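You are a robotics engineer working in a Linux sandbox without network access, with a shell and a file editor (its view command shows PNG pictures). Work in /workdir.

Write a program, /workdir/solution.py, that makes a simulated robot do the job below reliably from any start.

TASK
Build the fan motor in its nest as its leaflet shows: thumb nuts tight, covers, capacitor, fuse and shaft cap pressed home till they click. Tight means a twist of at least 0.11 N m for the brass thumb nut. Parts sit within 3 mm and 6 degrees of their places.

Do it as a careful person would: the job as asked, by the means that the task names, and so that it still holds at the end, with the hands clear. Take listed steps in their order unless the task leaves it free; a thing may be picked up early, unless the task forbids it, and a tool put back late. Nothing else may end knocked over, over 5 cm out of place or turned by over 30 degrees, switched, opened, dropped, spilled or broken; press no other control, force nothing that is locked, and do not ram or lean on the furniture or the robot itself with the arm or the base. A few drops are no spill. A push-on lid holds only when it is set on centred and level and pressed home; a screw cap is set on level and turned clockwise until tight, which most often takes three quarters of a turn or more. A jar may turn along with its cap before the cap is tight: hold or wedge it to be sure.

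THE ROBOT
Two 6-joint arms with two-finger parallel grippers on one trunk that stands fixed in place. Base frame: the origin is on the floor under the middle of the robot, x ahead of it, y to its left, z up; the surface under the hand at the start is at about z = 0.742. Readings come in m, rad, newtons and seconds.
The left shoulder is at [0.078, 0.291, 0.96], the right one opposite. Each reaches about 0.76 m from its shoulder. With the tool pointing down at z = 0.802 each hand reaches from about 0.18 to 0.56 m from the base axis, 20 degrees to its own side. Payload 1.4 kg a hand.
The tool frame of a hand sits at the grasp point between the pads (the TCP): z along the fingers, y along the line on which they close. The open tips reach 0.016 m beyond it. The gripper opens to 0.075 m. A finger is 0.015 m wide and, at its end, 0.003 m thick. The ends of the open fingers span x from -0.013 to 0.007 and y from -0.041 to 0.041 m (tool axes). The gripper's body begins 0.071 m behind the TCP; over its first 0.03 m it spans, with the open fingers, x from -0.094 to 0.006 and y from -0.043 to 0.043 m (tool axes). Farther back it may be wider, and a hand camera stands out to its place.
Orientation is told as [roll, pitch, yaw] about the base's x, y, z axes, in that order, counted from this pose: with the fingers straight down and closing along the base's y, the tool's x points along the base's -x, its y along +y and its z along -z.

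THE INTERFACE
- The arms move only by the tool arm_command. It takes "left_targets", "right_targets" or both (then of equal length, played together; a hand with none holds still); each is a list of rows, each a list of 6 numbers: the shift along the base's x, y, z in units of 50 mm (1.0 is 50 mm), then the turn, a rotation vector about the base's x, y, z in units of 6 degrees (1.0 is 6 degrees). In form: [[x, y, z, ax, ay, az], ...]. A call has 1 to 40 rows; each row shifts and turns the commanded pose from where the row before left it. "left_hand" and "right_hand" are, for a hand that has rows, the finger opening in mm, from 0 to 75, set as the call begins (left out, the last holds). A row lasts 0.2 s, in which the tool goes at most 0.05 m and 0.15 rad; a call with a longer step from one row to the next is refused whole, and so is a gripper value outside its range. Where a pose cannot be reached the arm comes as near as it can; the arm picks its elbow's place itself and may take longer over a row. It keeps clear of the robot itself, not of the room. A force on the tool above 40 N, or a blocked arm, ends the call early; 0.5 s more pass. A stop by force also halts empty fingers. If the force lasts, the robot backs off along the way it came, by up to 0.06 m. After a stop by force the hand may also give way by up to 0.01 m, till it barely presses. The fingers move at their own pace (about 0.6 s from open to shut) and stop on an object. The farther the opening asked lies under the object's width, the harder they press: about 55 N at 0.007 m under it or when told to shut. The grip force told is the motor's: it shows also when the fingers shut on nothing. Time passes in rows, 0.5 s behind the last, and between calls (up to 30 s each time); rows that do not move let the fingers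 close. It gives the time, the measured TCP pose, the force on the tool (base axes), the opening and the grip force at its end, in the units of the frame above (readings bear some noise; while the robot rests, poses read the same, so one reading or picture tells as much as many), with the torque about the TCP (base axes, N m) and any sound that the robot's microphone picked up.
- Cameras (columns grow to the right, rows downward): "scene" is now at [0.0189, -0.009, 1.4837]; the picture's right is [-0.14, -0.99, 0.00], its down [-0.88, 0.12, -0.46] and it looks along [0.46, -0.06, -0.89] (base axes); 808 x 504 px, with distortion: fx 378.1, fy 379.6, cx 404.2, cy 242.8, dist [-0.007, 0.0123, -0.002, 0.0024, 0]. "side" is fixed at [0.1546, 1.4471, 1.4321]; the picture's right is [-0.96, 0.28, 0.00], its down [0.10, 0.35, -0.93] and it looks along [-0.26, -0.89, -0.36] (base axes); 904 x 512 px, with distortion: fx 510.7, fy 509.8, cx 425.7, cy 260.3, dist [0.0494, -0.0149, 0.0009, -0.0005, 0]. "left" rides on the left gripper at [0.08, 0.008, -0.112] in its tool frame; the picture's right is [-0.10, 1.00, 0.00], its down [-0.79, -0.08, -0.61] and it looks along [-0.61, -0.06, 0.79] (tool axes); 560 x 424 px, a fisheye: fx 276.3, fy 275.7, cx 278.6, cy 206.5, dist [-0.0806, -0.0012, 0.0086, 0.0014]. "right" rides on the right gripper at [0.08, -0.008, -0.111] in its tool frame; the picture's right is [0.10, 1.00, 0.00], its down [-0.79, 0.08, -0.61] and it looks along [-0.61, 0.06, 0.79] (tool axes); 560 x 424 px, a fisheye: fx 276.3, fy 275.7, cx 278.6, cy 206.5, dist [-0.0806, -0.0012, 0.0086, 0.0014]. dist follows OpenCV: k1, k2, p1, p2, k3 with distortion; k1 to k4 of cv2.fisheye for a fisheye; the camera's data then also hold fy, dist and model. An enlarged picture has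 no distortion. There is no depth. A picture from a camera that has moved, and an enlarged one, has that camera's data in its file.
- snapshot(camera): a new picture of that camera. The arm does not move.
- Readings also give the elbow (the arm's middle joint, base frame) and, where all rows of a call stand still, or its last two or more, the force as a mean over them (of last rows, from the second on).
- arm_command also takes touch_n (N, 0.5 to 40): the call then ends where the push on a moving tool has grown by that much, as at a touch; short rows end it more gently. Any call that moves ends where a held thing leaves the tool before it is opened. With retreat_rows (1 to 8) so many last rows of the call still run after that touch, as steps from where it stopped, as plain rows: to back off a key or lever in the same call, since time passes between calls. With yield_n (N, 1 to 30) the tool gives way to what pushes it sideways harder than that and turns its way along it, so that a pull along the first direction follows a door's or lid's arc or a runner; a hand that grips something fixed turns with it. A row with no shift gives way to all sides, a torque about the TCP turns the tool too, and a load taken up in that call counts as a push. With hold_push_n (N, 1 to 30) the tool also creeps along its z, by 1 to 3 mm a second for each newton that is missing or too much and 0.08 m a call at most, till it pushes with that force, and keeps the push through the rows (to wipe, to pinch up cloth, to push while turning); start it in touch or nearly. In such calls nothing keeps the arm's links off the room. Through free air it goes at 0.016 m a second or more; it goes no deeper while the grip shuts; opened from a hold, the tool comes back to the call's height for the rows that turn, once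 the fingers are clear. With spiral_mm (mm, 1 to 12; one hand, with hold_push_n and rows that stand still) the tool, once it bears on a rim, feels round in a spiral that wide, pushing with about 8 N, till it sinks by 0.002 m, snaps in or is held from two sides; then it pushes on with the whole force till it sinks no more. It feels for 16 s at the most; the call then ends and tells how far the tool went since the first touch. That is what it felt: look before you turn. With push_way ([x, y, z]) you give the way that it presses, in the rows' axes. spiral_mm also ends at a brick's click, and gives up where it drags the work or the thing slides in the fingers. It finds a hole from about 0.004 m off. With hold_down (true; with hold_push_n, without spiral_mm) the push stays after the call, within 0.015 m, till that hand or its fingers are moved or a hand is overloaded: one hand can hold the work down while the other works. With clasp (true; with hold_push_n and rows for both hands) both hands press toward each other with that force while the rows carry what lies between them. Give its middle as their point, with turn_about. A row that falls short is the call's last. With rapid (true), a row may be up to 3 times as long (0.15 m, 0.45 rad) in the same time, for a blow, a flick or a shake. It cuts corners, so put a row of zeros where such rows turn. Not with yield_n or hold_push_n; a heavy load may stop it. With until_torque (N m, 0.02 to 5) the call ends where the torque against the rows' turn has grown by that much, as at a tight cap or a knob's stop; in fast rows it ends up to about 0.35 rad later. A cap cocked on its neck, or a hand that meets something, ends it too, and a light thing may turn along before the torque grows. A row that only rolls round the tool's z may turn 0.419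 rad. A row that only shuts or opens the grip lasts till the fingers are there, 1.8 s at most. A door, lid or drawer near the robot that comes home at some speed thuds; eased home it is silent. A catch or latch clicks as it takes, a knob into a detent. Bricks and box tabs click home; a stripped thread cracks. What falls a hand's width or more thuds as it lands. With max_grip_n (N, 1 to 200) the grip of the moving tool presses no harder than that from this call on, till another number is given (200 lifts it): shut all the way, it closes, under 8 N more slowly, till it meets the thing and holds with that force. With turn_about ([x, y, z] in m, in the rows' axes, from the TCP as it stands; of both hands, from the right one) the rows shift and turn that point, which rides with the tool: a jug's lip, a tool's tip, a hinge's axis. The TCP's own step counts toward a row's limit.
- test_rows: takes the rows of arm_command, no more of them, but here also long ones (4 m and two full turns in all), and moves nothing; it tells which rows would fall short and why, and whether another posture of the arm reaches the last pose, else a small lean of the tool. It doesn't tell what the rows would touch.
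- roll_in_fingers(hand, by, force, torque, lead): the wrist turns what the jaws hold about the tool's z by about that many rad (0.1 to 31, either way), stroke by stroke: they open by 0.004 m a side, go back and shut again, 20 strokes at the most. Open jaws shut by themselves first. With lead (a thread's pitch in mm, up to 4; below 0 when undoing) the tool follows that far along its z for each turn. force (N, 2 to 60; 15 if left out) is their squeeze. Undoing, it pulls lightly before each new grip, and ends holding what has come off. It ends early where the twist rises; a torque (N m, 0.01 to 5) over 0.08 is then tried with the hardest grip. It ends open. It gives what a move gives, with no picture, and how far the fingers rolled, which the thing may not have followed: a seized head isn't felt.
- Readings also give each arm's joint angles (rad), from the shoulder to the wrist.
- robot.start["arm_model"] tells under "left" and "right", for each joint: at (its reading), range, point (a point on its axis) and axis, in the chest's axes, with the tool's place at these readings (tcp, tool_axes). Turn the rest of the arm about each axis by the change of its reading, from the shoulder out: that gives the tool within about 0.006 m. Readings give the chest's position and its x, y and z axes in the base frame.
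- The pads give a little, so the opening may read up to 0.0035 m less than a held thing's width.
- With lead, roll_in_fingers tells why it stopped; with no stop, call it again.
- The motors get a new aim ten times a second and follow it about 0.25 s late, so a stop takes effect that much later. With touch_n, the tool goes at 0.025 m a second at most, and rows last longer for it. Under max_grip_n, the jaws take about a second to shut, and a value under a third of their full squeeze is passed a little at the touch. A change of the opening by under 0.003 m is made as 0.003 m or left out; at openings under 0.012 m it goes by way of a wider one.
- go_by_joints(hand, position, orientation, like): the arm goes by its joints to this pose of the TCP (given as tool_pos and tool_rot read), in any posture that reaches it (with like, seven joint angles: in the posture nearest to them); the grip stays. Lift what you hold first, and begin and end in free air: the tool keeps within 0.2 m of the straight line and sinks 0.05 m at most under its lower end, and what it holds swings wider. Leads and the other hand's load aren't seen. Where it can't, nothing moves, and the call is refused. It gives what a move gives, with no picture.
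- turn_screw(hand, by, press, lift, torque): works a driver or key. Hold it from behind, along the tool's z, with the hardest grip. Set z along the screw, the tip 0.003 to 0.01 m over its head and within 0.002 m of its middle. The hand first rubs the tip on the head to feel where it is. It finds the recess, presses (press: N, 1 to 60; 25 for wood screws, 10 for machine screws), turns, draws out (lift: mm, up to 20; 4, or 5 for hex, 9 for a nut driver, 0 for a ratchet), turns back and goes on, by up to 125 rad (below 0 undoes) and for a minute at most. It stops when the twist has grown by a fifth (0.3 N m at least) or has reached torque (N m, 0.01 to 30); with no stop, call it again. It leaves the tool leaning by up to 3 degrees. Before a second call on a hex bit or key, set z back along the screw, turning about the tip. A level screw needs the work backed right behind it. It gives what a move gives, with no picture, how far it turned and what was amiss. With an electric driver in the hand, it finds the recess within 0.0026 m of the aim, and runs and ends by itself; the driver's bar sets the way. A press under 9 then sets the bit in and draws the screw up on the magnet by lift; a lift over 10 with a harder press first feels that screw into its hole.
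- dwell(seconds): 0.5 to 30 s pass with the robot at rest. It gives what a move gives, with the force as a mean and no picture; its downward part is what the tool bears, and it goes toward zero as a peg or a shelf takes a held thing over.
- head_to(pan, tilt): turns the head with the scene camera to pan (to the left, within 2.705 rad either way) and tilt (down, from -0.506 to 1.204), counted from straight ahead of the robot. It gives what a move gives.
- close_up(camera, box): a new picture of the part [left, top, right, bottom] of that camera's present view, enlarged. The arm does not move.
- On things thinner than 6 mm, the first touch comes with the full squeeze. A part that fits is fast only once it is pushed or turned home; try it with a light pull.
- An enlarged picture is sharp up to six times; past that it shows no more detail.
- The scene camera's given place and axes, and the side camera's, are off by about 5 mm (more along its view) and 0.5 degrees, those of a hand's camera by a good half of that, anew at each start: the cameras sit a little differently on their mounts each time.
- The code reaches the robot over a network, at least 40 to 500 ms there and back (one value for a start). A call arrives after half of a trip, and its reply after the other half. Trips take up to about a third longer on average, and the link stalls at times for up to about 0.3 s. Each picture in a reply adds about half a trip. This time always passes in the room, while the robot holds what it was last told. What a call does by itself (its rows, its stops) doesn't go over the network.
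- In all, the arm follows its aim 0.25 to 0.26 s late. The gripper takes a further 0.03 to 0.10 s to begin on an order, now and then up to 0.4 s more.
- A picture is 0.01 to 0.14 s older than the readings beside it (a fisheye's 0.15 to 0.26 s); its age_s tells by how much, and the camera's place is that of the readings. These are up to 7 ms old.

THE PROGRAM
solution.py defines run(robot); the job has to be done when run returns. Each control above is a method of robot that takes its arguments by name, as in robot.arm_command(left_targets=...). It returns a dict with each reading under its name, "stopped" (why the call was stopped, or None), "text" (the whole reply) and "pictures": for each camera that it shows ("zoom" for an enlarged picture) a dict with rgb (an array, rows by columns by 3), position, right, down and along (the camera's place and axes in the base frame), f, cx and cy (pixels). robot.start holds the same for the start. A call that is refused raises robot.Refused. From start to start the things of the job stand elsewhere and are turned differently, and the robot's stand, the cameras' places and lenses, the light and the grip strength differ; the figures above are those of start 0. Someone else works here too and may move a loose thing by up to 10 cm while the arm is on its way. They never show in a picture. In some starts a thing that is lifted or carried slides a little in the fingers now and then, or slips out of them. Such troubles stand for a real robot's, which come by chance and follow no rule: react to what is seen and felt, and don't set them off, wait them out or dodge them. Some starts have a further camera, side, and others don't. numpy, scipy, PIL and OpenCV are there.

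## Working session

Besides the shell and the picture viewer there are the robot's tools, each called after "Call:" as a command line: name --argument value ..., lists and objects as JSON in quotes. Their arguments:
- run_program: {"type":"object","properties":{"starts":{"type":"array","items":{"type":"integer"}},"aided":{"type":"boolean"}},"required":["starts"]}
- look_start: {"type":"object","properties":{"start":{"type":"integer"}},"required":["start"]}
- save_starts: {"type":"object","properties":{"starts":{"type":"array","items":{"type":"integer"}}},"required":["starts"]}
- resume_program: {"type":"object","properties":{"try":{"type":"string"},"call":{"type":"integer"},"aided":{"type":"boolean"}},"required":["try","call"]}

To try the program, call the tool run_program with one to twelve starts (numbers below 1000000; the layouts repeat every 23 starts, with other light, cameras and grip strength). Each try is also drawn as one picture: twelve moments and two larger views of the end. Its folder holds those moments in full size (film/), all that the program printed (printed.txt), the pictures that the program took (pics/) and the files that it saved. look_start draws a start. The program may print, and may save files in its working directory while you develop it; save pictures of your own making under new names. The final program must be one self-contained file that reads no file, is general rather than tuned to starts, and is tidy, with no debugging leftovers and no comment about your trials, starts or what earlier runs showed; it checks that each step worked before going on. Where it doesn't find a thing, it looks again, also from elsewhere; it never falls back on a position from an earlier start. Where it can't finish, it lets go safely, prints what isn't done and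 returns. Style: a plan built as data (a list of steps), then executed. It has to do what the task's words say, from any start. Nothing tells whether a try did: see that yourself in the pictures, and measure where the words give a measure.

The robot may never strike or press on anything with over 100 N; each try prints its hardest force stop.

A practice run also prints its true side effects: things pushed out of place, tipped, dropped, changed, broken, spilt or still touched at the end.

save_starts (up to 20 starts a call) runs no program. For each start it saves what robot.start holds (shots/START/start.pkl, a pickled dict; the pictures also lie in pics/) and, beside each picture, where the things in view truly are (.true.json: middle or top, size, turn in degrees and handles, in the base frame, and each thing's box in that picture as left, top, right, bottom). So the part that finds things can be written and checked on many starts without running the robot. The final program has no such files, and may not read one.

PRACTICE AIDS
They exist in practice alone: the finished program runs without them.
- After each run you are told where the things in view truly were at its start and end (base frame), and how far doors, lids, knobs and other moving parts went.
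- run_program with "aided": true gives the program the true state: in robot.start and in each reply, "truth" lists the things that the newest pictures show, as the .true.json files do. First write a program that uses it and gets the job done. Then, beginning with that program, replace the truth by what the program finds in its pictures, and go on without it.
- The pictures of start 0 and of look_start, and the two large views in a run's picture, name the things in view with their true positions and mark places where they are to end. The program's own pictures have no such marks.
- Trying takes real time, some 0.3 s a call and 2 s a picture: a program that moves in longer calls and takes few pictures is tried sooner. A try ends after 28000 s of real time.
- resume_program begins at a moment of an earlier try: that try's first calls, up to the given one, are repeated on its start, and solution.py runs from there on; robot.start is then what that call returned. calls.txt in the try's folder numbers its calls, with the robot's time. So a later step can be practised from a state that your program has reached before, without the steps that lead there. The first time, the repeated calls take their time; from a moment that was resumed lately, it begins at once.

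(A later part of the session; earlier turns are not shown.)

```bash
cd /workdir && cat src/30_vision.py src/35_survey.py src/40_belief.py
```

```text
# ---------------------------------------------------------------- fitting solids to a picture

def camera_of(picture):
    axes = np.array([picture["right"], picture["down"], picture["along"]]).T
    return pose(picture["position"], Rotation.from_matrix(axes).as_matrix())


class View:
    """An enlarged picture and the pose of its camera. Bodies are pairs of solids and a pose."""

    TONES = np.array([[0.33, 0.34, 0.33], [0.9, -0.9, 0.0], [0.35, 0.35, -0.7]], np.float32)
    RIM = 48

    def __init__(self, picture, camera):
        self.rgb, self.f = picture["rgb"], picture["f"]
        self.centre = np.array([picture["cx"], picture["cy"]])
        self.size = np.array(self.rgb.shape[1::-1])
        self.camera = camera
        self.tones = cv2.GaussianBlur(self.rgb.astype(np.float32), (0, 0), 1.0) @ self.TONES.T
        self.responses = {}

    @property
    def eye(self):
        return self.camera[:3, 3]

    def depth(self, points):
        return (points - self.eye) @ self.camera[:3, 2]

    def project(self, points):
        local = (points - self.eye) @ self.camera[:3, :3]
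        return self.centre + self.f * local[..., :2] / np.maximum(local[..., 2:], 1e-3)

    def holds(self, pixels, margin=0):
        return ((pixels > margin) & (pixels < self.size - 1 - margin)).all(-1)

    def onto_level(self, pixels, z):
        rays = np.concatenate([(pixels - self.centre) / self.f, np.ones_like(pixels[..., :1])], -1)
        rays = rays @ self.camera[:3, :3].T
        return self.eye + rays * (z - self.eye[2]) / rays[..., 2:]

    @staticmethod
    def sample(image, pixels):
        grid = pixels.astype(np.float32).reshape(len(pixels), -1, 2)
        out = cv2.remap(image, grid, None, cv2.INTER_LINEAR, borderMode=cv2.BORDER_REPLICATE)
        return out.reshape(pixels.shape[:-1] + image.shape[2:])

    def visible(self, points, bodies, slack=0.9 * MM):
        seen = self.holds(self.project(points), 4)
        for solids, T in bodies:
            back = inverse(T)
            eye, local = carry(back, self.eye), carry(back, points)
            for solid in solids:
                seen[seen] = ~solid.hides(eye, local[seen], slack)
        return seen

    def silhouette(self, bodies):
        mask = np.zeros(self.rgb.shape[:2], np.uint8)
        for solids, T in bodies:
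            for solid in solids:
                corners = carry(T, solid.corners)
                corners = corners[self.depth(corners) > 0.01]
                if len(corners) > 2:
                    cv2.fillConvexPoly(mask, cv2.convexHull(self.project(corners).round().astype(np.int32)), 1)
        return mask

    def marked(self, kind, T):
        """How much more than a plain face the kind's marks stand out from its colour, if it has this pose."""
        places, normals = (np.array(column, float) for column in zip(*kind.marks))
        places, normals = carry(T, places * MM), normals @ T[:3, :3].T
        facing = (normals * unit(self.eye - places)).sum(1)
        if facing.max() < 0.15:
            return 0.0
        own = np.median(self.sample(self.tones, self.project(carry(T, kind.skin * 0.7 + kind.middle * 0.3)))[:, 0])
        seen = self.sample(self.tones, self.project(places[facing > 0.15]))[:, 0]
        return (np.sqrt(np.mean(((seen - own) / (own + 20)) ** 2)) - 0.3) * facing.max()

    def edges(self, bodies, others=(), gap=7):
        """Points and tangents of the visible edges of the bodies, some `gap` pixels apart."""
        points, tangents = [np.zeros((0, 3))], [np.zeros((0, 3))]
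        for solids, T in bodies:
            eye = carry(inverse(T), self.eye)
            for solid in solids:
                step = gap * max(np.linalg.norm(solid.middle - eye), 0.05) / self.f
                p, t = solid.edges(eye, step)
                points.append(carry(T, p))
                tangents.append(t @ T[:3, :3].T)
        points, tangents = np.vstack(points), np.vstack(tangents)
        seen = self.visible(points, [*bodies, *others])
        return points[seen], tangents[seen]

    def normals(self, points, tangents):
        pixels = self.project(points)
        along = unit(self.project(points + 1e-4 * tangents) - pixels)
        return pixels, along @ np.array([[0, 1], [-1, 0]])

    def crossings(self, pixels, normals, reach):
        """Offsets and weights of the picture's edges along each normal."""
        steps = np.arange(-reach - 2, reach + 3)
        along = normals @ np.array([[0, -1], [1, 0]])
        grid = (pixels[:, None, None] + steps[None, :, None, None] * normals[:, None, None]
                + np.array([-2.5, 0, 2.5])[None, None, :, None] * along[:, None, None])
        strip = self.sample(self.tones, grid)
        profile = strip.mean(2)
        slope = np.linalg.norm(profile[:, 2:] - profile[:, :-2], axis=-1) / 2
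        sideways = np.linalg.norm(strip[:, 2:-2, 2] - strip[:, 2:-2, 0], axis=-1) / 5
        left, mid, right = slope[:, :-2], slope[:, 1:-1], slope[:, 2:]
        peak = (mid > left) & (mid >= right)
        offsets = steps[2:-2] + np.where(peak, (right - left) / np.maximum(2 * (2 * mid - left - right), 1e-6), 0)
        weights = peak * mid ** 2 / (mid ** 2 + 3.0 ** 2 + (3 * sideways) ** 2) * (mid / (mid + 6)) ** 0.5
        return offsets, weights

    def response(self, shrink):
        """Edge strength in eight directions on a picture shrunk by a whole factor."""
        if shrink not in self.responses:
            w, h = self.size // shrink
            small = cv2.resize(self.tones[:h * shrink, :w * shrink], (w, h), interpolation=cv2.INTER_AREA)
            dx, dy = (cv2.Sobel(small, cv2.CV_32F, k, 1 - k) / 8 for k in (1, 0))
            xx, xy, yy = (dx * dx).sum(-1), (dx * dy).sum(-1), (dy * dy).sum(-1)
            c, s = np.cos(np.arange(8) * np.pi / 8), np.sin(np.arange(8) * np.pi / 8)
            maps = [(a * a * xx + 2 * a * b * xy + b * b * yy) / (xx + yy + 16) for a, b in zip(c, s)]
            maps = [(m ** 3).astype(np.float32) for m in maps]
            self.responses[shrink] = [np.pad(m - 0.7 * cv2.blur(m, (9, 9)), self.RIM) for m in maps]
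        return self.responses[shrink]

    def shifts(self, bodies, others, about, prior, reach, count=3):
        """The best few twists, pure shifts within reach, that lay the edges on the picture's; with scores."""
        points, tangents = self.edges(bodies, others, 8)
        if len(points) < 8:
            return [(0.0, np.zeros(6))]
        scale = np.median(self.depth(points)) / self.f
        shrink = int(np.clip(round(reach / scale / 16), 1, 5))
        r = min(int(reach / scale / shrink) + 1, self.RIM - 1)
        pixels, normals = self.normals(points, tangents)
        maps = self.response(shrink)
        bins = np.round(heading(normals.T) / (np.pi / 8)).astype(int) % 8
        score = np.zeros((2 * r + 1, 2 * r + 1), np.float32)
        for (u, v), b in zip(((pixels + 0.5) / shrink).astype(int) + self.RIM - r, bins):
            score += maps[b][v:v + 2 * r + 1, u:u + 2 * r + 1]
        rows, cols = np.nonzero(score == cv2.dilate(score, np.ones((5, 5))))
        order = np.argsort(-score[rows, cols])[:count]
        ray = (about - self.eye) / self.depth(about)
        across = self.camera[:3, :2] - np.outer(self.camera[:3, 2], ray @ self.camera[:3, :2])
        blend = prior[:3, :3] @ across @ np.linalg.inv(across.T @ prior[:3, :3] @ across) * scale * shrink
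        return [(score[v, u] / len(points) ** 0.7, np.r_[blend @ [u - r, v - r], 0, 0, 0])
                for v, u in zip(rows[order], cols[order]) if score[v, u] >= min(0.6 * score.max(), score.max())]

    def settle(self, bodies, others, about, prior, twist, widths):
        """Draws the bodies' edges onto the picture's, from a twist, with ever narrower windows."""
        information = np.linalg.inv(prior)
        for width in widths:
            start = motion(twist, about)
            points, tangents = self.edges([(s, start @ T) for s, T in bodies], others)
            if len(points) < 8:
                return Fit(np.eye(4), about, np.zeros((6, 6)), 0.0, 0)
            pixels, normals = self.normals(points, tangents)
            offsets, weights = self.crossings(pixels, normals, int(3 * width) + 2)
            local = (points - self.eye) @ self.camera[:3, :3]
            pull = np.c_[normals, -(normals * local[:, :2]).sum(1) / local[:, 2]] * self.f / local[:, 2:]
            pull = pull @ self.camera[:3, :3].T
            rates = np.c_[pull, np.cross(points - about - twist[:3], pull)]
            step = np.zeros(6)
            for _ in range(5):
                match = weights * np.exp(-0.5 * ((offsets - (rates @ step)[:, None]) / width) ** 2)
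                total = match.sum(1)
                trust = total / (total + 0.15) * min(1, 60 / len(points)) ** 0.5 / max(width, 1) ** 2
                aim = (match * offsets).sum(1) / np.maximum(total, 1e-9)
                gain = rates.T @ (rates * trust[:, None])
                step = np.linalg.solve(gain + information, rates.T @ (trust * aim) - information @ twist)
            twist = twist_of(motion(step, about + twist[:3]) @ start, about)
        return Fit(motion(twist, about), about, gain, float(np.minimum(total / 0.5, 1).mean()), len(points))

    def fit(self, bodies, others, about, prior, search=0.0):
        """The rigid motion, with covariance `prior` about a point, that fits the bodies to the picture."""
        starts = [np.zeros(6)]
        if search:
            ray, scored = unit(about - self.eye), []
            for way in (np.r_[ray, 0, 0, 0], np.r_[0, 0, 0, ray]):
                step = 1.3 * prior @ way / np.sqrt(way @ prior @ way)
                starts += [step, -step]
            for start in starts:
                tried = [(solids, motion(start, about) @ T) for solids, T in bodies]
                scored += [(score, start + shift)
                           for score, shift in self.shifts(tried, others, about + start[:3], prior, search, 2)]
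            starts = [start for _, start in sorted(scored, key=lambda one: -one[0])[:3]]
        fits = [self.settle(bodies, others, about, prior, start, (6, 4, 2.5, 1.6, 1.1)) for start in starts]
        return max(fits, key=lambda fit: fit.support * fit.count ** 0.3)


@dataclass
class Fit:
    motion: np.ndarray
    about: np.ndarray
    gain: np.ndarray
    support: float
    count: int



# ---------------------------------------------------------------- finding things

def stitch(pictures):
    """One picture from enlarged parts of the same view."""
    f = pictures[0]["f"]
    centres = [np.array([p["cx"], p["cy"]]) * f / p["f"] for p in pictures]
    centre = np.max(centres, 0)
    size = np.max([centre - c + np.array(p["rgb"].shape[1::-1]) * f / p["f"] for p, c in zip(pictures, centres)], 0)
    rgb = np.zeros((int(size[1]) - 1, int(size[0]) - 1, 3), np.uint8)
    for p, c in zip(pictures, centres):
        cv2.warpAffine(p["rgb"], np.c_[np.eye(2) * f / p["f"], centre - c], rgb.shape[1::-1], rgb,
                       cv2.INTER_LINEAR, cv2.BORDER_TRANSPARENT)
    return dict(pictures[0], rgb=rgb, cx=centre[0], cy=centre[1])


def white_balance(rgb):
    """The gains that give the green work mat its plain colour."""
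    pixels = rgb[::3, ::3].reshape(-1, 3).astype(np.float32)
    green = pixels[(pixels[:, 1] > 1.1 * pixels[:, 0]) & (pixels[:, 1] > 1.1 * pixels[:, 2]) & (pixels[:, 1] > 40)]
    return np.float32(MAT) / np.median(green, 0) if len(green) > 200 else np.ones(3, np.float32)


def shades(rgb):
    """Two measures of hue and a weak one of brightness."""
    log = np.log(np.float32(rgb) + 8)
    return np.stack([log[..., 0] - log[..., 1], log[..., 2] - log[..., 1], log[..., 1] * 0.5], -1)


def likeness(shade, *colours):
    """How well, from 0 to 1, each shade lies in the range of one of the colours."""
    best = 0
    for colour in colours:
        dark, bright = shades(colour)
        along = np.clip((shade[..., 2:] - dark[2]) / (bright[2] - dark[2]), 0, 1)
        width = 0.06 + 0.1 * np.linalg.norm(dark[:2])
        best = np.maximum(best, np.exp(-0.5 * ((shade - dark - along * (bright - dark)) ** 2).sum(-1) / width ** 2))
    return best


@dataclass(eq=False)
class Sighting:
    kind: Kind
    pose: np.ndarray
    score: float

    @property
    def middle(self):
        return carry(self.pose, self.kind.bulk.middle)


class Survey:
    """A view laid out flat on the table, and the search for things in it."""

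    CELL = 2 * MM

    def __init__(self, view, gains):
        self.view = view
        self.shade = shades(cv2.GaussianBlur(view.rgb, (0, 0), 0.8) * gains)
        x, y = np.meshgrid(np.arange(0.1, 0.95, self.CELL), np.arange(-0.8, 0.8, self.CELL), indexing="ij")
        self.cells = np.stack([x, y, np.full_like(x, TABLE_Z)], -1)
        self.pixels = view.project(self.cells)
        self.seen = view.holds(self.pixels, 2) & (view.depth(self.cells) > 0.02)
        self.flat = self.flatten(self.shade)
        self.mat = likeness(self.flat, GREEN, BROWN) * self.seen

    def flatten(self, image):
        return self.view.sample(image, self.pixels)

    def blur(self, image, width):
        size = (2 * round(width / self.CELL) + 1,) * 2
        return cv2.blur(cv2.blur(cv2.blur(np.float32(image), size), size), size).clip(0)

    def blobs(self, kind, area, count):
        """The pixels where the kind's colours gather most, within an area of the flat map."""
        radius = kind.bulk.half.mean()
        masks = [likeness(self.flat, colour) * area for colour in kind.colours]
        score = np.prod([self.blur(m, radius * 0.9) for m in masks], 0) ** (1 / len(masks))
        score -= 0.8 * self.blur(np.max(masks, 0), radius * 2) / len(masks) ** 2
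        size = 2 * int(radius / self.CELL) + 1
        rows, cols = np.nonzero((score == cv2.dilate(score, np.ones((size, size)))) & (score > 0.02))
        order = np.argsort(-score[rows, cols])[:count]
        return self.pixels[rows[order], cols[order]]

    def plausible(self, kind, T, others):
        """How much the picture has the kind's colours inside its outline, and the mat round it."""
        inside, covered = self.view.silhouette([(kind.solids, T)]), self.view.silhouette(others)
        u, v, w, h = cv2.boundingRect(inside)
        box = np.s_[max(v - 12, 0):v + h + 12, max(u - 12, 0):u + w + 12]
        shade, inside, free = self.shade[box], inside[box], covered[box] == 0
        rim = (cv2.dilate(inside, np.ones((15, 15))) > cv2.dilate(inside, np.ones((5, 5)))) & free
        inside = (inside > 0) & free
        if inside.sum() < 30 or rim.sum() < 30:
            return 0.0
        own, mat = likeness(shade, *kind.colours), likeness(shade, GREEN, BROWN)
        return min(1, own[inside].mean() / 0.55) * min(1, mat[rim].mean() / 0.35) * (1 - 0.6 * own[rim].mean())

    def examine(self, kind, pixel, others, attitudes):
        """The best fit of the kind near a pixel, standing or lying and at any turn."""
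        view, guesses, reach = self.view, [], 0.007 + 0.6 * kind.bulk.half.min()
        for lying in attitudes:
            level = carry(kind.resting((0, 0), 0, lying), kind.bulk.middle)[2]
            place = view.onto_level(pixel, level)
            prior = spread((10, 10, 0.3), (0.2, 0.2, 8))
            if lying and kind.height > 0.1:
                prior = spread((10, 10, 2), 9)
            period = 2 * np.pi / (max(kind.turns, 1) if not lying else 1 if len(kind.solids) > 1 else 2)
            step = np.clip(0.005 / kind.radius, 5 * DEG, 15 * DEG)
            yaws = np.arange(0, period, step) if lying or kind.turns else [0.0]
            tries = []
            for yaw in yaws:
                T = kind.resting(place, yaw, lying)
                score, twist = view.shifts([(kind.solids, T)], others, place, prior, reach, 1)[0]
                tries.append((score, moved(T, twist[:3]), prior))
            guesses += sorted(tries, key=lambda one: -one[0])[:3]
        sightings = []
        for _, T, prior in guesses:
            fit = view.fit([(kind.solids, T)], others, carry(T, kind.bulk.middle), prior)
            T = fit.motion @ T
            sightings.append(Sighting(kind, T, fit.support ** 2 * self.plausible(kind, T, others)))
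        best = max(sightings, key=lambda one: one.score)
        if kind.marks and best.score > 0.1:
            best.pose = self.right_way_round(kind, best.pose, others)
        return best

    def right_way_round(self, kind, T, others):
        """Of the ways in which a marked thing could lie within the same outline, the one its marks show."""
        middle = carry(T, kind.middle)
        ways = 4 if abs(kind.height / 2 - kind.bulk.half[1]) < 2 * MM else 2
        T = max((motion(np.r_[0, 0, 0, UP * 2 * np.pi * k / ways], middle) @ T for k in range(ways)),
                key=lambda one: self.view.marked(kind, one))
        return self.view.fit([(kind.solids, T)], others, middle, spread((3, 3, 0.3), (0.2, 0.2, 4))).motion @ T

    def leaflet(self, nest):
        """The pose of the leaflet behind the nest: its foot runs along x, and it leans toward y."""
        paper = self.blur(likeness(self.flat, PAPER) * self.seen, 3 * MM)
        facing = spin(2, 0 if nest[0, 1] > 0 else np.pi)

        def step(T, along):
            cells = [(carry(T, np.c_[along, np.full((len(along), 2), (y, 0))]) - self.cells[0, 0]) / self.CELL
                     for y in (8 * MM, -8 * MM)]
            behind, before = (self.view.sample(paper, c[:, 1::-1]) for c in cells)
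            return behind - before

        feet = (nest @ pose(turn=facing) @ pose((0, back, 0), spin(2, turn * DEG))
                for back in np.arange(0.07, 0.35, 0.004) for turn in range(-15, 16, 2))
        foot = max(feet, key=lambda T: step(T, np.linspace(-0.12, 0.2, 30)).sum())
        along = np.arange(-0.45, 0.45, 0.005)
        return foot @ pose((along[np.argmax(np.convolve(step(foot, along), np.ones(85), "same"))], 0, 0))

    def find(self, wanted, others, area, toppled=False):
        """Sightings for a list of kinds, the surest first; no two take up the same room."""
        area = area & self.seen & (self.flatten(self.view.silhouette(others)) == 0)
        sightings = []
        for kind in dict.fromkeys(wanted):
            attitudes = [lying for lying in (0, 1) if toppled or (kind.lies if lying else kind.stands)]
            sightings += [self.examine(kind, pixel, others, attitudes)
                          for pixel in self.blobs(kind, area, wanted.count(kind) + 4)]
        found, wanted = [], list(wanted)
        for one in sorted(sightings, key=lambda one: -one.score):
            apart = all(np.linalg.norm((one.middle - other.middle)[:2]) > 0.9 * max(one.kind.bulk.half[0], other.kind.bulk.half[0])
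                        for other in found)
            if one.score > 0.15 and one.kind in wanted and apart:
                found.append(one)
                wanted.remove(one.kind)
        self.rest = [one for one in sightings if one not in found]
        return found


# ---------------------------------------------------------------- what is known, and how well

class Belief:
    """One Gaussian over named values: poses (which vary by a twist) and plain vectors."""

    def __init__(self):
        self.values, self.slots, self.cov = {}, {}, np.zeros((0, 0))

    def __getitem__(self, name):
        return self.values[name]

    def set(self, name, value, cov):
        if name not in self.slots:
            self.slots[name] = len(self.cov) + np.arange(len(cov))
            self.cov = np.pad(self.cov, (0, len(cov)))
        slot = self.slots[name]
        self.cov[slot] = self.cov[:, slot] = 0
        self.cov[np.ix_(slot, slot)] = cov
        self.values[name] = value

    def loosen(self, name, cov):
        self.cov[np.ix_(self.slots[name], self.slots[name])] += cov

    def fade(self, name, keep, size):
        """Lets a vector drift anew about zero, by up to `size`, keeping a share of what it was."""
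        slot = self.slots[name]
        self.values[name] = self.values[name] * keep
        self.cov[slot] *= keep[:, None]
        self.cov[:, slot] *= keep
        self.loosen(name, np.diag(size ** 2 * (1 - keep ** 2)))

    @staticmethod
    def nudged(value, step):
        return value + step if value.ndim == 1 else motion(step, value[:3, 3]) @ value

    def rates(self, names, measure):
        """How the vector that `measure` gives changes with the named values."""
        base = measure()
        rates = np.zeros((len(base), len(self.cov)))
        for name in names:
            value, slot = self.values[name], self.slots[name]
            for k, step in zip(slot, np.eye(len(slot)) * 1e-5):
                self.values[name] = self.nudged(value, step)
                rates[:, k] = (measure() - base) / 1e-5
            self.values[name] = value
        return rates

    def absorb(self, rates, prior, mean, gain):
        """Takes in a measurement whose information is `gain` and that drew a quantity to `mean`."""
        link = self.cov @ rates.T
        step = link @ np.linalg.solve(prior, mean)
        self.cov -= link @ gain @ np.linalg.solve(np.eye(len(prior)) + prior @ gain, link.T)
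        self.cov = (self.cov + self.cov.T) / 2
        for name, slot in self.slots.items():
            self.values[name] = self.nudged(self.values[name], step[slot])
```

```bash
cd /workdir && cat src/45_arm.py src/50_hand.py src/55_bench.py
```

```text
# ---------------------------------------------------------------- an arm

class Arm:
    """An arm's joints, from the base to the wrist's roll, and its commands."""

    LINKS = [(2, (0.02, 0, 0)), (1, (0, 0, 0.264)), (1, (0.245, 0, 0.06)), (1, (0.074, 0, 0)),
             (2, (0, 0, 0)), (0, (0.1662, 0, -0.044))]
    TOOL = spin(1, np.pi / 2)
    LOW = np.array([-1.9, -0.7, -1.17, -1.53, -1.53, -2.05])
    HIGH = np.array([1.9, 2.0, 1.47, 1.53, 1.53, 2.05])
    STIFFNESS = np.array([80, 80, 80, 10, 10, 10.0])

    def __init__(self, robot, side):
        self.robot, self.side = robot, side
        self.sign = 1 if side == "left" else -1
        self.base = np.array([0.06, 0.3 * self.sign, 0.9604])
        self.rest = np.array([1.35 * self.sign, -0.03, 0.21, 1.39, 0, 0])
        self.read(robot.start)
        self.aim, self.sent = self.q, self.reading

    def read(self, reply):
        turn = Rotation.from_euler("xyz", reply[self.side + "_tool_rot"]).as_matrix() @ np.diag([-1.0, 1, -1])
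        self.reading = pose(reply[self.side + "_tool_pos"], turn)
        self.q = self.solve(self.reading)
        self.wrench = np.r_[reply[self.side + "_ft_force"], reply[self.side + "_torque"]]
        self.width, self.squeeze = reply[self.side + "_gripper_width"], reply[self.side + "_grasp_force"]
        self.reply = reply

    def chain(self, q):
        """The places and axes of the joints, the TCP's place last, and the tool's pose."""
        turn, places, axes = np.eye(3), [np.broadcast_to(self.base, q.shape[:-1] + (3,))], []
        for k, (axis, link) in enumerate(self.LINKS):
            turn = turn @ spin(axis, q[..., k])
            axes.append(turn[..., axis])
            places.append(places[-1] + turn @ link)
        tool = np.broadcast_to(np.eye(4), q.shape[:-1] + (4, 4)).copy()
        tool[..., :3, :3], tool[..., :3, 3] = turn @ self.TOOL, places[-1]
        return np.stack(places, -2), np.stack(axes, -2), tool

    def tool(self, q):
        return self.chain(q)[2]

    def solve(self, tool, least_bend=0.0):
        """The joints for tool poses; out of reach, the elbow comes out as straight as it may be."""
        turn = tool[..., :3, :3] @ self.TOOL.T
        wrist = tool[..., :3, 3] - turn @ self.LINKS[5][1] - self.base
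        yaw = np.arctan2(wrist[..., 1], wrist[..., 0])
        turn = spin(2, -yaw) @ turn
        pitch = np.arctan2(-turn[..., 2, 0], turn[..., 0, 0])
        out = np.hypot(wrist[..., 0], wrist[..., 1]) - 0.02 - 0.074 * np.cos(pitch)
        up = wrist[..., 2] + 0.074 * np.sin(pitch)
        upper, fore = 0.264, np.hypot(0.245, 0.06)
        bend = np.arccos(np.clip((out ** 2 + up ** 2 - upper ** 2 - fore ** 2) / (2 * upper * fore), -1, 1))
        bend = np.maximum(bend, least_bend)
        shoulder = np.arctan2(out, up) - np.arctan2(fore * np.sin(bend), upper + fore * np.cos(bend))
        elbow = bend - np.arctan2(0.245, 0.06)
        return np.stack([yaw, shoulder, elbow, pitch - shoulder - elbow, np.arcsin(np.clip(turn[..., 1, 0], -1, 1)),
                         np.arctan2(-turn[..., 1, 2], turn[..., 1, 1])], -1)

    def slack(self, q):
        """How far the joints are from their nearest limit."""
        return np.minimum(q - self.LOW, self.HIGH - q).min(-1)

    def jacobian(self, q, point=(0, 0, 0)):
        places, axes, tool = self.chain(q)
        return np.c_[np.cross(axes, carry(tool, np.array(point)) - places[:-1]), axes].T

    def forcing(self, q, force, point, torque=(0, 0, 0)):
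        """What to add to the joints' aim so that a point of the tool pushes with a force."""
        return self.jacobian(q, point).T @ np.r_[force, torque] / self.STIFFNESS

    def rows(self, aims):
        """Rows of arm_command through these joint aims, with more put in where a step is too long."""
        rows = []
        for aim in aims:
            for count in itertools.count(1):
                poses = np.r_[[self.sent], self.tool(np.linspace(self.aim, aim, count + 1)[1:])]
                shifts = np.diff(poses[:, :3, 3], axis=0)
                turns = vector_of(poses[1:, :3, :3] @ poses[:-1, :3, :3].transpose(0, 2, 1))
                if np.linalg.norm(shifts, axis=1).max() < 0.047 and np.linalg.norm(turns, axis=1).max() < 0.145:
                    break
            rows += np.c_[shifts / 0.05, turns / (6 * DEG)].tolist()
            self.aim, self.sent = aim, poses[-1]
        return rows

    def follow(self, path, opening=None, **options):
        """Runs through joint places, a row each at least; returns why it was stopped, if it was."""
        rows = self.rows(np.clip(path, self.LOW - [0, 0.3, 0.1, 0, 0, 0], self.HIGH))
        if opening is not None:
            options[self.side + "_hand"] = float(np.clip(opening / MM, 0, 75))
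        for k in range(0, len(rows), 40):
            self.read(self.robot.arm_command(**{self.side + "_targets": rows[k:k + 40]}, **options))
            if self.reply["stopped"]:
                self.aim = self.q - self.forcing(self.q, self.wrench[:3], (0, 0, 0), self.wrench[3:])
                self.sent = self.tool(self.aim)
                return self.reply["stopped"]
        return None


# ---------------------------------------------------------------- a hand: an arm with its errors and its camera

class Hand(Arm):
    """Moves and looks in the table's true frame, by what is believed of the arm's errors."""

    FRICTION = np.array([6, 14, -10, 10, 10, 10]) * 1e-3
    DRAG = np.array([4.5, 12, 8, 8, 7, 6]) * 1e-3
    SHAKE = np.array([1.5, 1.5, -1.3, -1.3, 1.1, 1.1, -0.9, -0.9, 0.7, 0.7, -0.5, -0.5, 0])
    PLAY = np.array([2, 2.5, 2.5, 2, 1.2, 1]) * 1e-3
    WANDER = np.array([3, 6, 8, 6, 4, 4]) * 1e-3
    CENTRE = np.array([0.5, 0, TABLE_Z])

    def __init__(self, robot, side, belief):
        super().__init__(robot, side)
        self.belief = belief
        first = robot.start["pictures"][side]
        self.lens = {key: first[key] for key in ("f", "cx", "cy", "dist")}
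        self.offsets, self.wander, self.play, self.mount = ((side, n) for n in ("offsets", "wander", "play", "mount"))
        self.errors = ["stand", self.offsets, self.wander, self.play, self.mount]
        belief.set(self.offsets, np.zeros(6), np.diag(np.array([0.025, 0.025, 0.04, 0.06, 0.04, 0.05]) ** 2))
        belief.set(self.wander, np.zeros(6), np.diag(self.WANDER ** 2))
        belief.set(self.play, np.zeros(6), np.diag(self.PLAY ** 2))
        belief.set(self.mount, inverse(self.reading) @ camera_of(first), spread(3, 0.4))
        self.trim, self.burden = np.zeros(6), None
        self.calibrated = False

    def error(self):
        return self.belief[self.offsets] + self.belief[self.wander] + self.belief[self.play]

    def true(self, q=None):
        """The tool's true pose at these joint readings, or now."""
        return motion(self.belief["stand"], self.CENTRE) @ self.tool((self.q if q is None else q) + self.error())

    def joints(self, tools):
        """The joint readings at which the tool truly has these poses."""
        error = self.error()
        least_bend = np.arctan2(0.245, 0.06) + self.LOW[2] + error[2]
        return self.solve(inverse(motion(self.belief["stand"], self.CENTRE)) @ tools, max(least_bend, 0.1)) - error

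    def reaches(self, tools, margin=0.06):
        q = self.joints(tools)
        return (self.slack(q) > margin) & (q[..., 2] + self.error()[2] > self.LOW[2])

    def camera(self):
        return self.true() @ self.belief[self.mount]

    def picture(self, points, margin):
        """An enlarged view of some points and of a margin (m) round them."""
        local = carry(inverse(self.camera()), points)
        angle = np.minimum(np.arctan2(np.linalg.norm(local[:, :2], axis=1), local[:, 2]), 1.2)
        radius = self.lens["f"] * angle * (1 + self.lens["dist"][0] * angle ** 2)
        pixels = np.array([self.lens["cx"], self.lens["cy"]]) + unit(local[:, :2]) * radius[:, None]
        pixels = np.clip(pixels, (70, 10), (490, 330))
        half = np.ptp(pixels, axis=0).max() / 2 + self.lens["f"] * margin / np.linalg.norm(local, axis=1).min()
        half = np.clip(half, 45, 165)
        middle = np.clip((pixels.min(0) + pixels.max(0)) / 2, half, (560 - half, 424 - half))
        box = np.r_[middle - half, middle + half].tolist()
        return View(self.robot.close_up(camera=self.side, box=box)["pictures"]["zoom"], self.camera())

    def bias(self, q):
        """What the aim must differ from the joints for the arm to carry itself and its load."""
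        return self.trim + (self.forcing(q, UP * self.burden[0], self.burden[1]) if self.burden else 0)

    def send(self, aims, opening=None, **options):
        """Runs through joint aims, and lets the belief forget what the move has changed."""
        before, swing = self.q, np.ptp(np.r_[[self.q], aims], axis=0)
        stopped = self.follow(aims, opening, **options)
        travel = np.maximum(np.abs(self.q - before), swing - 2 * np.abs(self.FRICTION))
        for name, size, keep in ((self.play, self.PLAY, np.exp(-travel / 0.008)),
                                 (self.wander, self.WANDER, np.full(6, np.exp(-np.linalg.norm(self.q - before) / 1.5)))):
            self.belief.fade(name, keep, size)
        return stopped

    def move(self, path, opening=None, **options):
        return self.send([q + self.bias(q) for q in path], opening, **options)

    def line(self, goal, step, start=None):
        """Joint places along a straight way of the tool."""
        start = self.true() if start is None else start
        twist = twist_of(goal @ inverse(start), start[:3, 3])
        count = int(max(np.linalg.norm(twist[:3]) / step, np.linalg.norm(twist[3:]) / 0.1)) + 1
        return self.joints(np.array([motion(twist * (k + 1) / count, start[:3, 3]) @ start for k in range(count)]))

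    def settle(self, path, opening=None):
        """Runs a path in free air and ends with fading shakes, which take the joints through their friction."""
        if self.move([*path, *(path[-1] + np.outer(self.SHAKE, self.FRICTION))], opening):
            raise Trouble("the arm was stopped on its way: " + str(self.reply["stopped"]))
        miss = path[-1] - self.q
        self.trim += miss * np.clip(np.abs(miss / self.FRICTION) / 2, 0.25, 0.9)

    def creep(self, path):
        """A slow path with a light tremor, so that the joints do not trail it."""
        return [*(path + 0.8 * np.outer(np.resize([1, 1, -1, -1], len(path)), self.FRICTION)), path[-1]]

    def nudge(self, point, shift):
        """Shifts a point of the tool a little by shoulder and wrist alone, while friction holds the rest."""
        joints = [1, 3, 4]
        rates = self.jacobian(self.q + self.error(), point)[:3, joints]
        step = np.zeros(6)
        step[joints] = np.linalg.solve(rates.T @ rates + 0.015 ** 2 * np.eye(3), rates.T @ shift)
        centre, way = self.q + self.bias(self.q), np.sign(step)
        lead = np.maximum((self.aim - centre) * way, self.DRAG)
        aim = np.where(np.abs(step) > 1e-3, centre + way * lead + step, self.aim)
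        self.send([(self.aim + aim) / 2, aim])

    def grip(self, opening, squeeze=200):
        self.send([self.aim] * 2, opening, max_grip_n=squeeze)


# ---------------------------------------------------------------- the bench: where things are

@dataclass(eq=False)
class Thing:
    name: str
    kind: Kind
    holder: object = None
    built: bool = False
    lost: bool = True


class Bench:
    """The nest, the things round it and the hands. The nest, as first seen, fixes the frame."""

    ON_TABLE = spread((3, 3, 0.3), (0.4, 0.4, 3))

    def __init__(self, robot, names):
        self.robot, self.belief = robot, Belief()
        self.belief.set("stand", np.zeros(6), spread((7, 7, 1), (0.1, 0.1, 0.8)))
        self.hands = [Hand(robot, side, self.belief) for side in ("left", "right")]
        self.nest = Thing("nest", NEST, built=True)
        self.things = [self.nest, *(Thing(name, KINDS[name]) for name in [*names, "stand"])]
        self.leaflet = self.clutter = self.free = None

    def pose(self, thing):
        return thing.holder.true() @ self.belief[thing] if thing.holder else self.belief[thing]

    def put(self, thing, T, cov, holder=None):
        self.belief.set(thing, T, cov)
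        thing.holder, thing.lost = holder, False

    def present(self, but=()):
        return [thing for thing in self.things if not thing.lost and thing not in but]

    def bodies(self, things):
        return [(thing.kind.solids, self.pose(thing)) for thing in things]

    # ------------------------------------------------------------ looking from the head

    def overview(self):
        """The table as the head camera sees it, stitched from four enlarged pictures."""
        height, width = self.robot.start["pictures"]["scene"]["rgb"].shape[:2]
        boxes = [np.array([u, v, u + 1 / 3, v + 1 / 3]) * ([width, height] * 2) for u in (0.17, 0.497) for v in (0.2, 0.525)]
        picture = stitch([self.robot.close_up(camera="scene", box=box.tolist())["pictures"]["zoom"] for box in boxes])
        return Survey(View(picture, camera_of(picture)), white_balance(picture["rgb"]))

    def survey(self):
        """Finds the nest if it is not known yet, and every loose thing anew."""
        survey = self.overview()
        if self.nest.lost:
            found = survey.find([NEST], [], survey.seen)
            if not found:
                raise Trouble("the nest is not in sight")
            self.put(self.nest, found[0].pose, spread(0.01, 0.001))
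            self.leaflet = survey.leaflet(found[0].pose)
        loose = [thing for thing in self.things if not thing.built and not thing.holder]
        for thing in loose:
            thing.lost = True
        self.search(survey, loose)
        self.search(survey, [thing for thing in loose if thing.lost], toppled=True)
        self.chart(survey)

    def fixed(self):
        return [([LEAFLET], self.leaflet), ([SHELF], np.eye(4))]

    def search(self, survey, things, toppled=False):
        """Looks for lost things on the table round the nest."""
        area = np.linalg.norm(survey.cells - self.pose(self.nest)[:3, 3], axis=-1) < 0.48
        known = self.bodies(self.present()) + self.fixed()
        things = list(things)
        for one in survey.find([thing.kind for thing in things], known, area, toppled):
            thing = next(thing for thing in things if thing.kind is one.kind)
            things.remove(thing)
            self.put(thing, one.pose, self.ON_TABLE)

    def chart(self, survey):
        """Notes the free mat, and as clutter whatever else stands on it."""
        view = survey.view
        mat = survey.blur(survey.mat, 2 * MM) > 0.35
        hull = cv2.convexHull(cv2.findNonZero(cv2.erode(np.uint8(mat), np.ones((15, 15)))))
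        table = cv2.fillConvexPoly(np.zeros(mat.shape, np.uint8), hull, 1) > 0
        known = cv2.dilate(survey.flatten(view.silhouette(self.bodies(self.present()))), np.ones((11, 11))) > 0
        hidden = cv2.dilate(survey.flatten(view.silhouette(self.fixed())), np.ones((11, 11))) > 0
        bare = np.maximum(survey.mat, likeness(survey.flat, WOOD))
        clutter = (survey.blur(bare, 2 * MM) < 0.25) & table & survey.seen & ~known & ~hidden
        clutter &= np.linalg.norm(survey.cells - self.pose(self.nest)[:3, 3], axis=-1) < 0.55
        cells = survey.cells[::3, ::3][clutter[::3, ::3]]
        heights = np.clip(survey.blur(clutter, 12 * MM)[::3, ::3][clutter[::3, ::3]] * 0.1, 0.015, 0.055)
        self.clutter = np.vstack([cells + np.outer(heights * share, UP) for share in (0.5, 1)])
        room = cv2.distanceTransform(np.uint8(table & ~clutter & ~hidden & survey.seen), cv2.DIST_L2, 5) * survey.CELL
        even = cv2.erode(np.uint8(mat | known), np.ones((15, 15))) > 0
        self.free = np.c_[survey.cells[::5, ::5][even[::5, ::5]], room[::5, ::5][even[::5, ::5]]]

    # ------------------------------------------------------------ looking from a hand

    def in_the_way(self, hand, view, thing):
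        """The bodies that could hide a part of the thing."""
        def cone(one):
            ray = carry(self.pose(one), one.kind.middle) - view.eye
            return ray, np.arcsin(min(1, one.kind.radius / np.linalg.norm(ray)))

        ray, width = cone(thing)
        near = [one for one in self.present([thing]) if angle_between(cone(one)[0], ray) < cone(one)[1] + width]
        return self.bodies(near) + [(gripper(hand.width)[:3], hand.true())]

    def study(self, hand, view, thing, need=0.5):
        """Fits a thing to a hand's picture; if enough of its edges are there, the belief learns from it."""
        view.camera, T = hand.camera(), self.pose(thing)
        about = carry(T, thing.kind.middle)
        rates = self.belief.rates([*hand.errors, thing], lambda: twist_of(
            view.camera @ inverse(hand.camera()) @ self.pose(thing) @ inverse(T), about))
        prior = rates @ self.belief.cov @ rates.T + spread(0.1, 0.1)
        reach = 3 * np.sqrt(np.linalg.eigvalsh(prior[:3, :3])[-1])
        search = reach if reach * view.f / np.linalg.norm(about - view.eye) > 14 else 0
        fit = view.fit([(thing.kind.solids, T)], self.in_the_way(hand, view, thing), about, prior, search)
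        if fit.support < need:
            return False
        self.belief.absorb(rates, prior, twist_of(fit.motion, about), fit.gain)
        return True

    def look(self, hand, thing, *others, doubt=None, points=None, margin=10 * MM):
        """Takes a picture of a thing and fits it, and then others; tells whether the thing was there.

        If it does not fit as expected, it is sought once more with `doubt` added to its pose.
        """
        view = hand.picture(carry(self.pose(thing), thing.kind.corners) if points is None else points, margin)
        seen = self.study(hand, view, thing)
        if not seen and doubt is not None:
            self.belief.loosen(thing, doubt)
            seen = self.study(hand, view, thing)
        for other in others:
            self.study(hand, view, other)
        self.view = view
        return seen

    def orient(self, hand, *others):
        """Finds where the hand truly is, by the nest."""
        if not self.look(hand, self.nest, *others):
            self.belief.loosen(hand.wander, np.diag((2 * hand.WANDER) ** 2))
            if not self.look(hand, self.nest, *others):
                raise Trouble("the hand's camera does not find the nest")

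    def aim_camera(self, hand):
        """Finds how the camera sits on the hand, by the open fingers."""
        T = hand.true()
        view = hand.picture(carry(T, np.vstack([wire.corners for wire in OPEN_FINGERS])), 10 * MM)
        rates = self.belief.rates([hand.mount], lambda: twist_of(view.camera @ inverse(hand.camera()), T[:3, 3]))
        prior = rates @ self.belief.cov @ rates.T + spread(0.1, 0.05)
        fit = view.fit([(OPEN_FINGERS, T)], [], T[:3, 3], prior, 10 * MM)
        if fit.support > 0.7:
            self.belief.absorb(rates, prior, twist_of(fit.motion, T[:3, 3]), fit.gain)
        return fit.support > 0.7

    # ------------------------------------------------------------ room

    def obstacles(self, but=()):
        """Points on everything that a hand must keep off, each with the distance to keep from it."""
        clouds = [(carry(self.pose(thing), thing.kind.skin), 0 if thing.built or not thing.kind.holds else 2 * MM)
                  for thing in self.present(but) if not thing.holder]
        clouds += [(carry(self.leaflet, LEAFLET_FACE), 8 * MM), (SHELF_EDGE, 15 * MM), (self.clutter, 3 * MM)]
        return np.vstack([np.c_[points, np.full(len(points), keep)] for points, keep in clouds])


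def clearance(solids, T, obstacles, enough=0.03):
    """How far some solids at a pose are from the table and the obstacles, up to `enough`."""
    gap = enough
    for solid in solids:
        corners = carry(T, solid.corners)
        low, high = corners.min(0) - enough - 0.015, corners.max(0) + enough + 0.015
        near = obstacles[obstacles[:, 2] > low[2]]
        near = near[(near[:, 0] > low[0]) & (near[:, 0] < high[0]) & (near[:, 1] > low[1]) & (near[:, 1] < high[1])]
        gaps = solid.distance((near[:, :3] - T[:3, 3]) @ T[:3, :3]) - near[:, 3]
        gap = min(gap, corners[:, 2].min() - TABLE_Z, gaps.min(initial=enough))
    return gap
```

```bash
cd /workdir && cat src/60_planner.py dev/build.py dev/p1.py dev/util.py
```

```text
# ---------------------------------------------------------------- choosing grasps

DOWN = np.diag([-1.0, 1, -1])


@dataclass
class Grasps:
    """Tool poses in a thing's frame. Those of one family hold it alike, by its symmetry."""
    tools: np.ndarray
    family: np.ndarray
    width: np.ndarray
    cost: np.ndarray


@functools.lru_cache(None)
def grasps_of(kind):
    rows = []
    for step, lean, (rank, hold) in itertools.product(range(24), range(-33, 34), enumerate(kind.holds)):
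        if kind.jaws[0] != kind.jaws[1] and step % 6:
            continue
        turn = spin(1, -lean * 4 * DEG) @ DOWN
        tips = (FINGERTIPS - PAD) @ turn.T
        beyond = max(0, (tips[:, 0] * np.sign(lean)).max() - kind.bulk.half[step // 6 % 2] + 2.5 * MM)
        place = np.array([-np.sign(lean) * beyond, 0, hold * MM - tips[:, 2].min()]) - turn @ PAD
        family = (step % (24 // kind.turns if kind.turns else 1) * 67 + lean + 33) * len(kind.holds) + rank
        rows.append((pose(turn=spin(2, step * 15 * DEG)) @ pose(place, turn), family,
                     kind.jaws[1 - step // 6 % 2] * MM, 0.4 * rank))
    return Grasps(*(np.array(column) for column in zip(*rows)))


class Station:
    """A resting pose of a thing, and for one hand the cost of each grasp there.

    The costs are first those of reach and posture; room for the hand is checked only when asked.
    """

    def __init__(self, hand, kind, T, grasps, rise, spare, obstacles, cost=0.0):
        self.hand, self.kind, self.pose, self.grasps = hand, kind, T, grasps
        self.rise, self.spare, self.obstacles = rise, spare, obstacles
        tools = T @ grasps.tools
        pitch = np.arctan2(-tools[:, 2, 0], -tools[:, 2, 2])
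        self.index = np.nonzero((np.abs(tools[:, 2, 1]) < 0.2) & (pitch > -46 * DEG) & (pitch < 85 * DEG))[0]
        self.tools, pitch = tools[self.index], pitch[self.index]
        lowest = (self.tools[:, 2, :3] @ np.vstack([s.corners for s in gripper(0.04)]).T).min(1) + self.tools[:, 2, 3]
        ends = np.array([self.tools, pose(UP * rise) @ self.tools])
        slack = hand.slack(hand.joints(ends)).min(0)
        self.cost = (cost + grasps.cost[self.index] + ((pitch - 12 * DEG) / (35 * DEG)) ** 2
                     + 2 * np.clip(1 - slack / 0.35, 0, 1) ** 2 + 0.1 * (hand.joints(self.tools)[:, 4:] ** 2).sum(1))
        self.cost[~hand.reaches(ends).all(0) | (lowest < TABLE_Z)] = np.inf
        self.checked = np.zeros(len(self.index), bool)
        self.tally()

    def tally(self):
        self.best = np.full(self.grasps.family.max() + 1, np.inf)
        np.minimum.at(self.best, self.grasps.family[self.index], self.cost)

    def choice(self, family):
        return np.argmin(np.where(self.grasps.family[self.index] == family, self.cost, np.inf))

    def opening(self, k):
        return min(0.075, self.grasps.width[self.index[k]] + self.spare)

    def check(self, k):
        """Adds the cost of a tight spot to a grasp; tells whether that had been done before."""
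        if self.checked[k]:
            return True
        own = carry(self.pose, self.kind.skin)
        obstacles = np.r_[self.obstacles, np.c_[own, np.zeros(len(own))]]
        gap = 0.01
        for rise in (0, self.rise):
            if gap > 0.7 * MM:
                gap = min(gap, clearance(gripper(self.opening(k)), moved(self.tools[k], UP * rise), obstacles, 0.006))
        self.cost[k] += 3 * max(0, 1 - gap / (4 * MM)) ** 2 if gap > 0.7 * MM else np.inf
        self.checked[k] = True
        self.tally()
        return False


@dataclass
class Carry:
    """One hand takes a thing by a grasp and sets it down, in the end with the tool at `tool`."""
    hand: Hand
    grasp: np.ndarray
    width: float
    opening: float
    goal: np.ndarray
    tool: np.ndarray
    final: bool
    cost: float


def cheapest_carry(starts, goals, stops=(), most=1):
    """The first carry of the cheapest way from a start to a goal, in up to `most` carries by way of stops.

    Starts, goals and stops are lists of places, each a list of one Station for each hand.
    """
    places = [*starts, *stops, *goals]
    is_stop = np.array([0] * len(starts) + [1] * len(stops) + [0] * len(goals), bool)
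    table = np.array([np.concatenate([station.best for station in place]) for place in places])
    families = len(places[0][0].best)
    while True:
        reached = np.r_[np.zeros(len(starts)), np.full(len(places) - len(starts), np.inf)]
        trail, ends = [], []
        for _ in range(most):
            taken = reached[:, None] + table
            source = taken.argmin(0)
            set_down = taken.min(0) + table + 2.5
            trail.append((source, set_down.argmin(1)))
            ends.append(set_down.min(1)[-len(goals):])
            reached = np.where(is_stop, set_down.min(1), np.inf)
        count, goal = np.unravel_index(np.argmin(ends), np.shape(ends))
        cost = ends[count][goal]
        if not np.isfinite(cost):
            return None
        place, settled = len(places) - len(goals) + goal, True
        for source, column in trail[count::-1]:
            hand, family = divmod(column[place], families)
            pair = []
            for index in (place, source[column[place]]):
                station = places[index][hand]
                pair.append((station, station.choice(family)))
                settled &= station.check(pair[-1][1])
                table[index, hand * families:(hand + 1) * families] = station.best
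            place = index
        if settled:
            (to, j), (start, i) = pair
            return Carry(start.hand, start.grasps.tools[start.index[i]], start.grasps.width[start.index[i]],
                         start.opening(i), to.pose, to.tools[j], count == 0, cost)


def free_spots(bench, thing, count):
    """Roomy places on the mat, well apart, to set a thing down for a new grasp."""
    others = bench.obstacles([thing])[::3]
    spots, room = bench.free[:, :3], bench.free[:, 3]
    room = np.minimum(room, cKDTree(others[:, :2]).query(spots[:, :2])[0])
    reach = np.min([np.linalg.norm(spots[:, :2] - hand.base[:2], axis=1) for hand in bench.hands], 0)
    merit = np.minimum(room, 0.07) - 0.15 * np.abs(reach - 0.38)
    merit[room < thing.kind.bulk.half.max() + 0.015] = -np.inf
    chosen = []
    while len(chosen) < count and np.isfinite(merit.max()):
        chosen.append(spots[merit.argmax()])
        merit[np.linalg.norm(spots - chosen[-1], axis=1) < 0.07] = -np.inf
    return chosen


def plan_carry(bench, thing, goals, rise):
    """How to begin bringing a thing to one of its goals (poses with costs), which are entered from `rise` above."""
    kind, T, grasps = thing.kind, bench.pose(thing), grasps_of(thing.kind)
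    obstacles = bench.obstacles([thing])
    lying = abs(T[2, 2]) < 0.7
    if lying and not kind.turns:
        T = T @ pose(turn=spin(2, np.arctan2(-T[2, 1], -T[2, 0])))

    def place(T, rise, spare, cost=0.0):
        return [Station(hand, kind, T, grasps, rise, spare, obstacles, cost) for hand in bench.hands]

    starts = [place(T, 0.035, 14 * MM), place(T, 0.035, 8 * MM, 1.0)]
    ends = [place(goal, rise - goal[2, 3] + goals[0][0][2, 3], 7 * MM, cost) for goal, cost in goals]
    direct = cheapest_carry(starts, ends)
    if direct and direct.cost < 6:
        return direct
    stops = []
    for spot in free_spots(bench, thing, 8):
        if kind is not KINDS["rotor"]:
            yaws = np.arange(0, 2 * np.pi / kind.turns, 15 * DEG) if kind.turns else [0]
            stops += [place(kind.resting(spot, yaw, False), 0.035, 14 * MM) for yaw in yaws]
        if lying:
            stops += [place(kind.resting(spot, yaw, True), 0.035, 14 * MM) for yaw in np.arange(0, 2 * np.pi, 20 * DEG)]
    return cheapest_carry(starts, ends, stops, 4)
import glob,sys
src=''.join(open(f).read() for f in sorted(glob.glob('/workdir/src/*.py')))
open('/workdir/dev/core.py','w').write(src.rstrip()+'\n')
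from c2 import *
import time,os
NAMES=['fuse','capacitor','bush','felt ring','black cover','spacer','stator','rotor','spacer','shield','nut','nut','nut','nut','bush','felt ring','blue cover','shaft cap']
class Fake:
    def __init__(s,n):
        s.start=pickle.load(open(f'/workdir/shots/{n}/start.pkl','rb'));s.k=-1
        d=glob.glob(f'/workdir/runs/009_start{n}/data.pkl')
        s.tiles=pickle.load(open(d[0],'rb'))['tiles'] if d else [loadpic(f) for f in sorted(glob.glob(f'/workdir/runs/004_start{n}/pics/*zoom.png'))]
    def close_up(s,camera,box): s.k+=1;return {'pictures':{'zoom':s.tiles[s.k%4]}}
def bench(n):
    B=Bench(Fake(n),NAMES);B.survey();return B
if __name__=='__main__':
  ims=[]
  for n in map(int,sys.argv[1:]):
    t0=time.time();B=bench(n);TR=truth(n);out=[];V=B.overview().view
    for t in B.things[1:]:
        if t.lost:out.append(t.name+' LOST');continue
        c=carry(B.pose(t),t.kind.middle);d=[np.linalg.norm(c-x['centre']) for x in TR if NM.get(x['name'],x['name'])==t.name]
        if d and min(d)>.02:out.append(t.name+' off %.0f'%(min(d)*1e3))
        if (B.pose(t)[2,2]<.5) and not t.kind.lies:out.append(t.name+' lying')
    print(n,out,len(B.clutter),'%.1fs'%(time.time()-t0))
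    bs=B.bodies(B.present());im=draw(V,bs,(),1,gap=4)
    for P,c in((carry(B.leaflet,LEAFLET_FACE[::7]),(0,0,255)),(B.clutter[:len(B.clutter)//2]*[1,1,0]+[0,0,.742],(255,0,0))):
        for u in V.project(P):cv2.circle(im,tuple(u.astype(int)),1,c,-1)
    for t in B.present():
        if t.kind.marks:cv2.circle(im,tuple(V.project(carry(B.pose(t),UP*t.kind.height*1.2)).astype(int)),4,(0,255,255),-1)
    for p in free_spots(B,B.things[1],8):cv2.circle(im,tuple(V.project(p).astype(int)),8,(255,255,0),2)
    ims.append(crop(V,im,bs,1,pad=70,size=850))
  sheet(ims[:2],2,'/workdir/pics/a.png')
import json,glob,numpy as np,cv2
from PIL import Image
def loadpic(path):
    d=json.load(open(path.replace('.png','.json')))
    d={k:(np.array(v) if isinstance(v,list) else v) for k,v in d.items()}
    d['rgb']=np.array(Image.open(path).convert('RGB'));return d
def proj(p,X):
    Y=(X-p['position'])@np.array([p['right'],p['down'],p['along']]).T
    return np.stack([p['cx']+p['f']*Y[...,0]/Y[...,2],p['cy']+p.get('fy',p['f'])*Y[...,1]/Y[...,2]],-1)
def sheet(ims,cols,path):
    h=max(i.shape[0] for i in ims);w=max(i.shape[1] for i in ims)
    rows=(len(ims)+cols-1)//cols
    W=np.zeros((rows*h,cols*w,3),np.uint8)
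    for k,i in enumerate(ims): W[k//cols*h:k//cols*h+i.shape[0],k%cols*w:k%cols*w+i.shape[1]]=i
    Image.fromarray(W).save(path)
```

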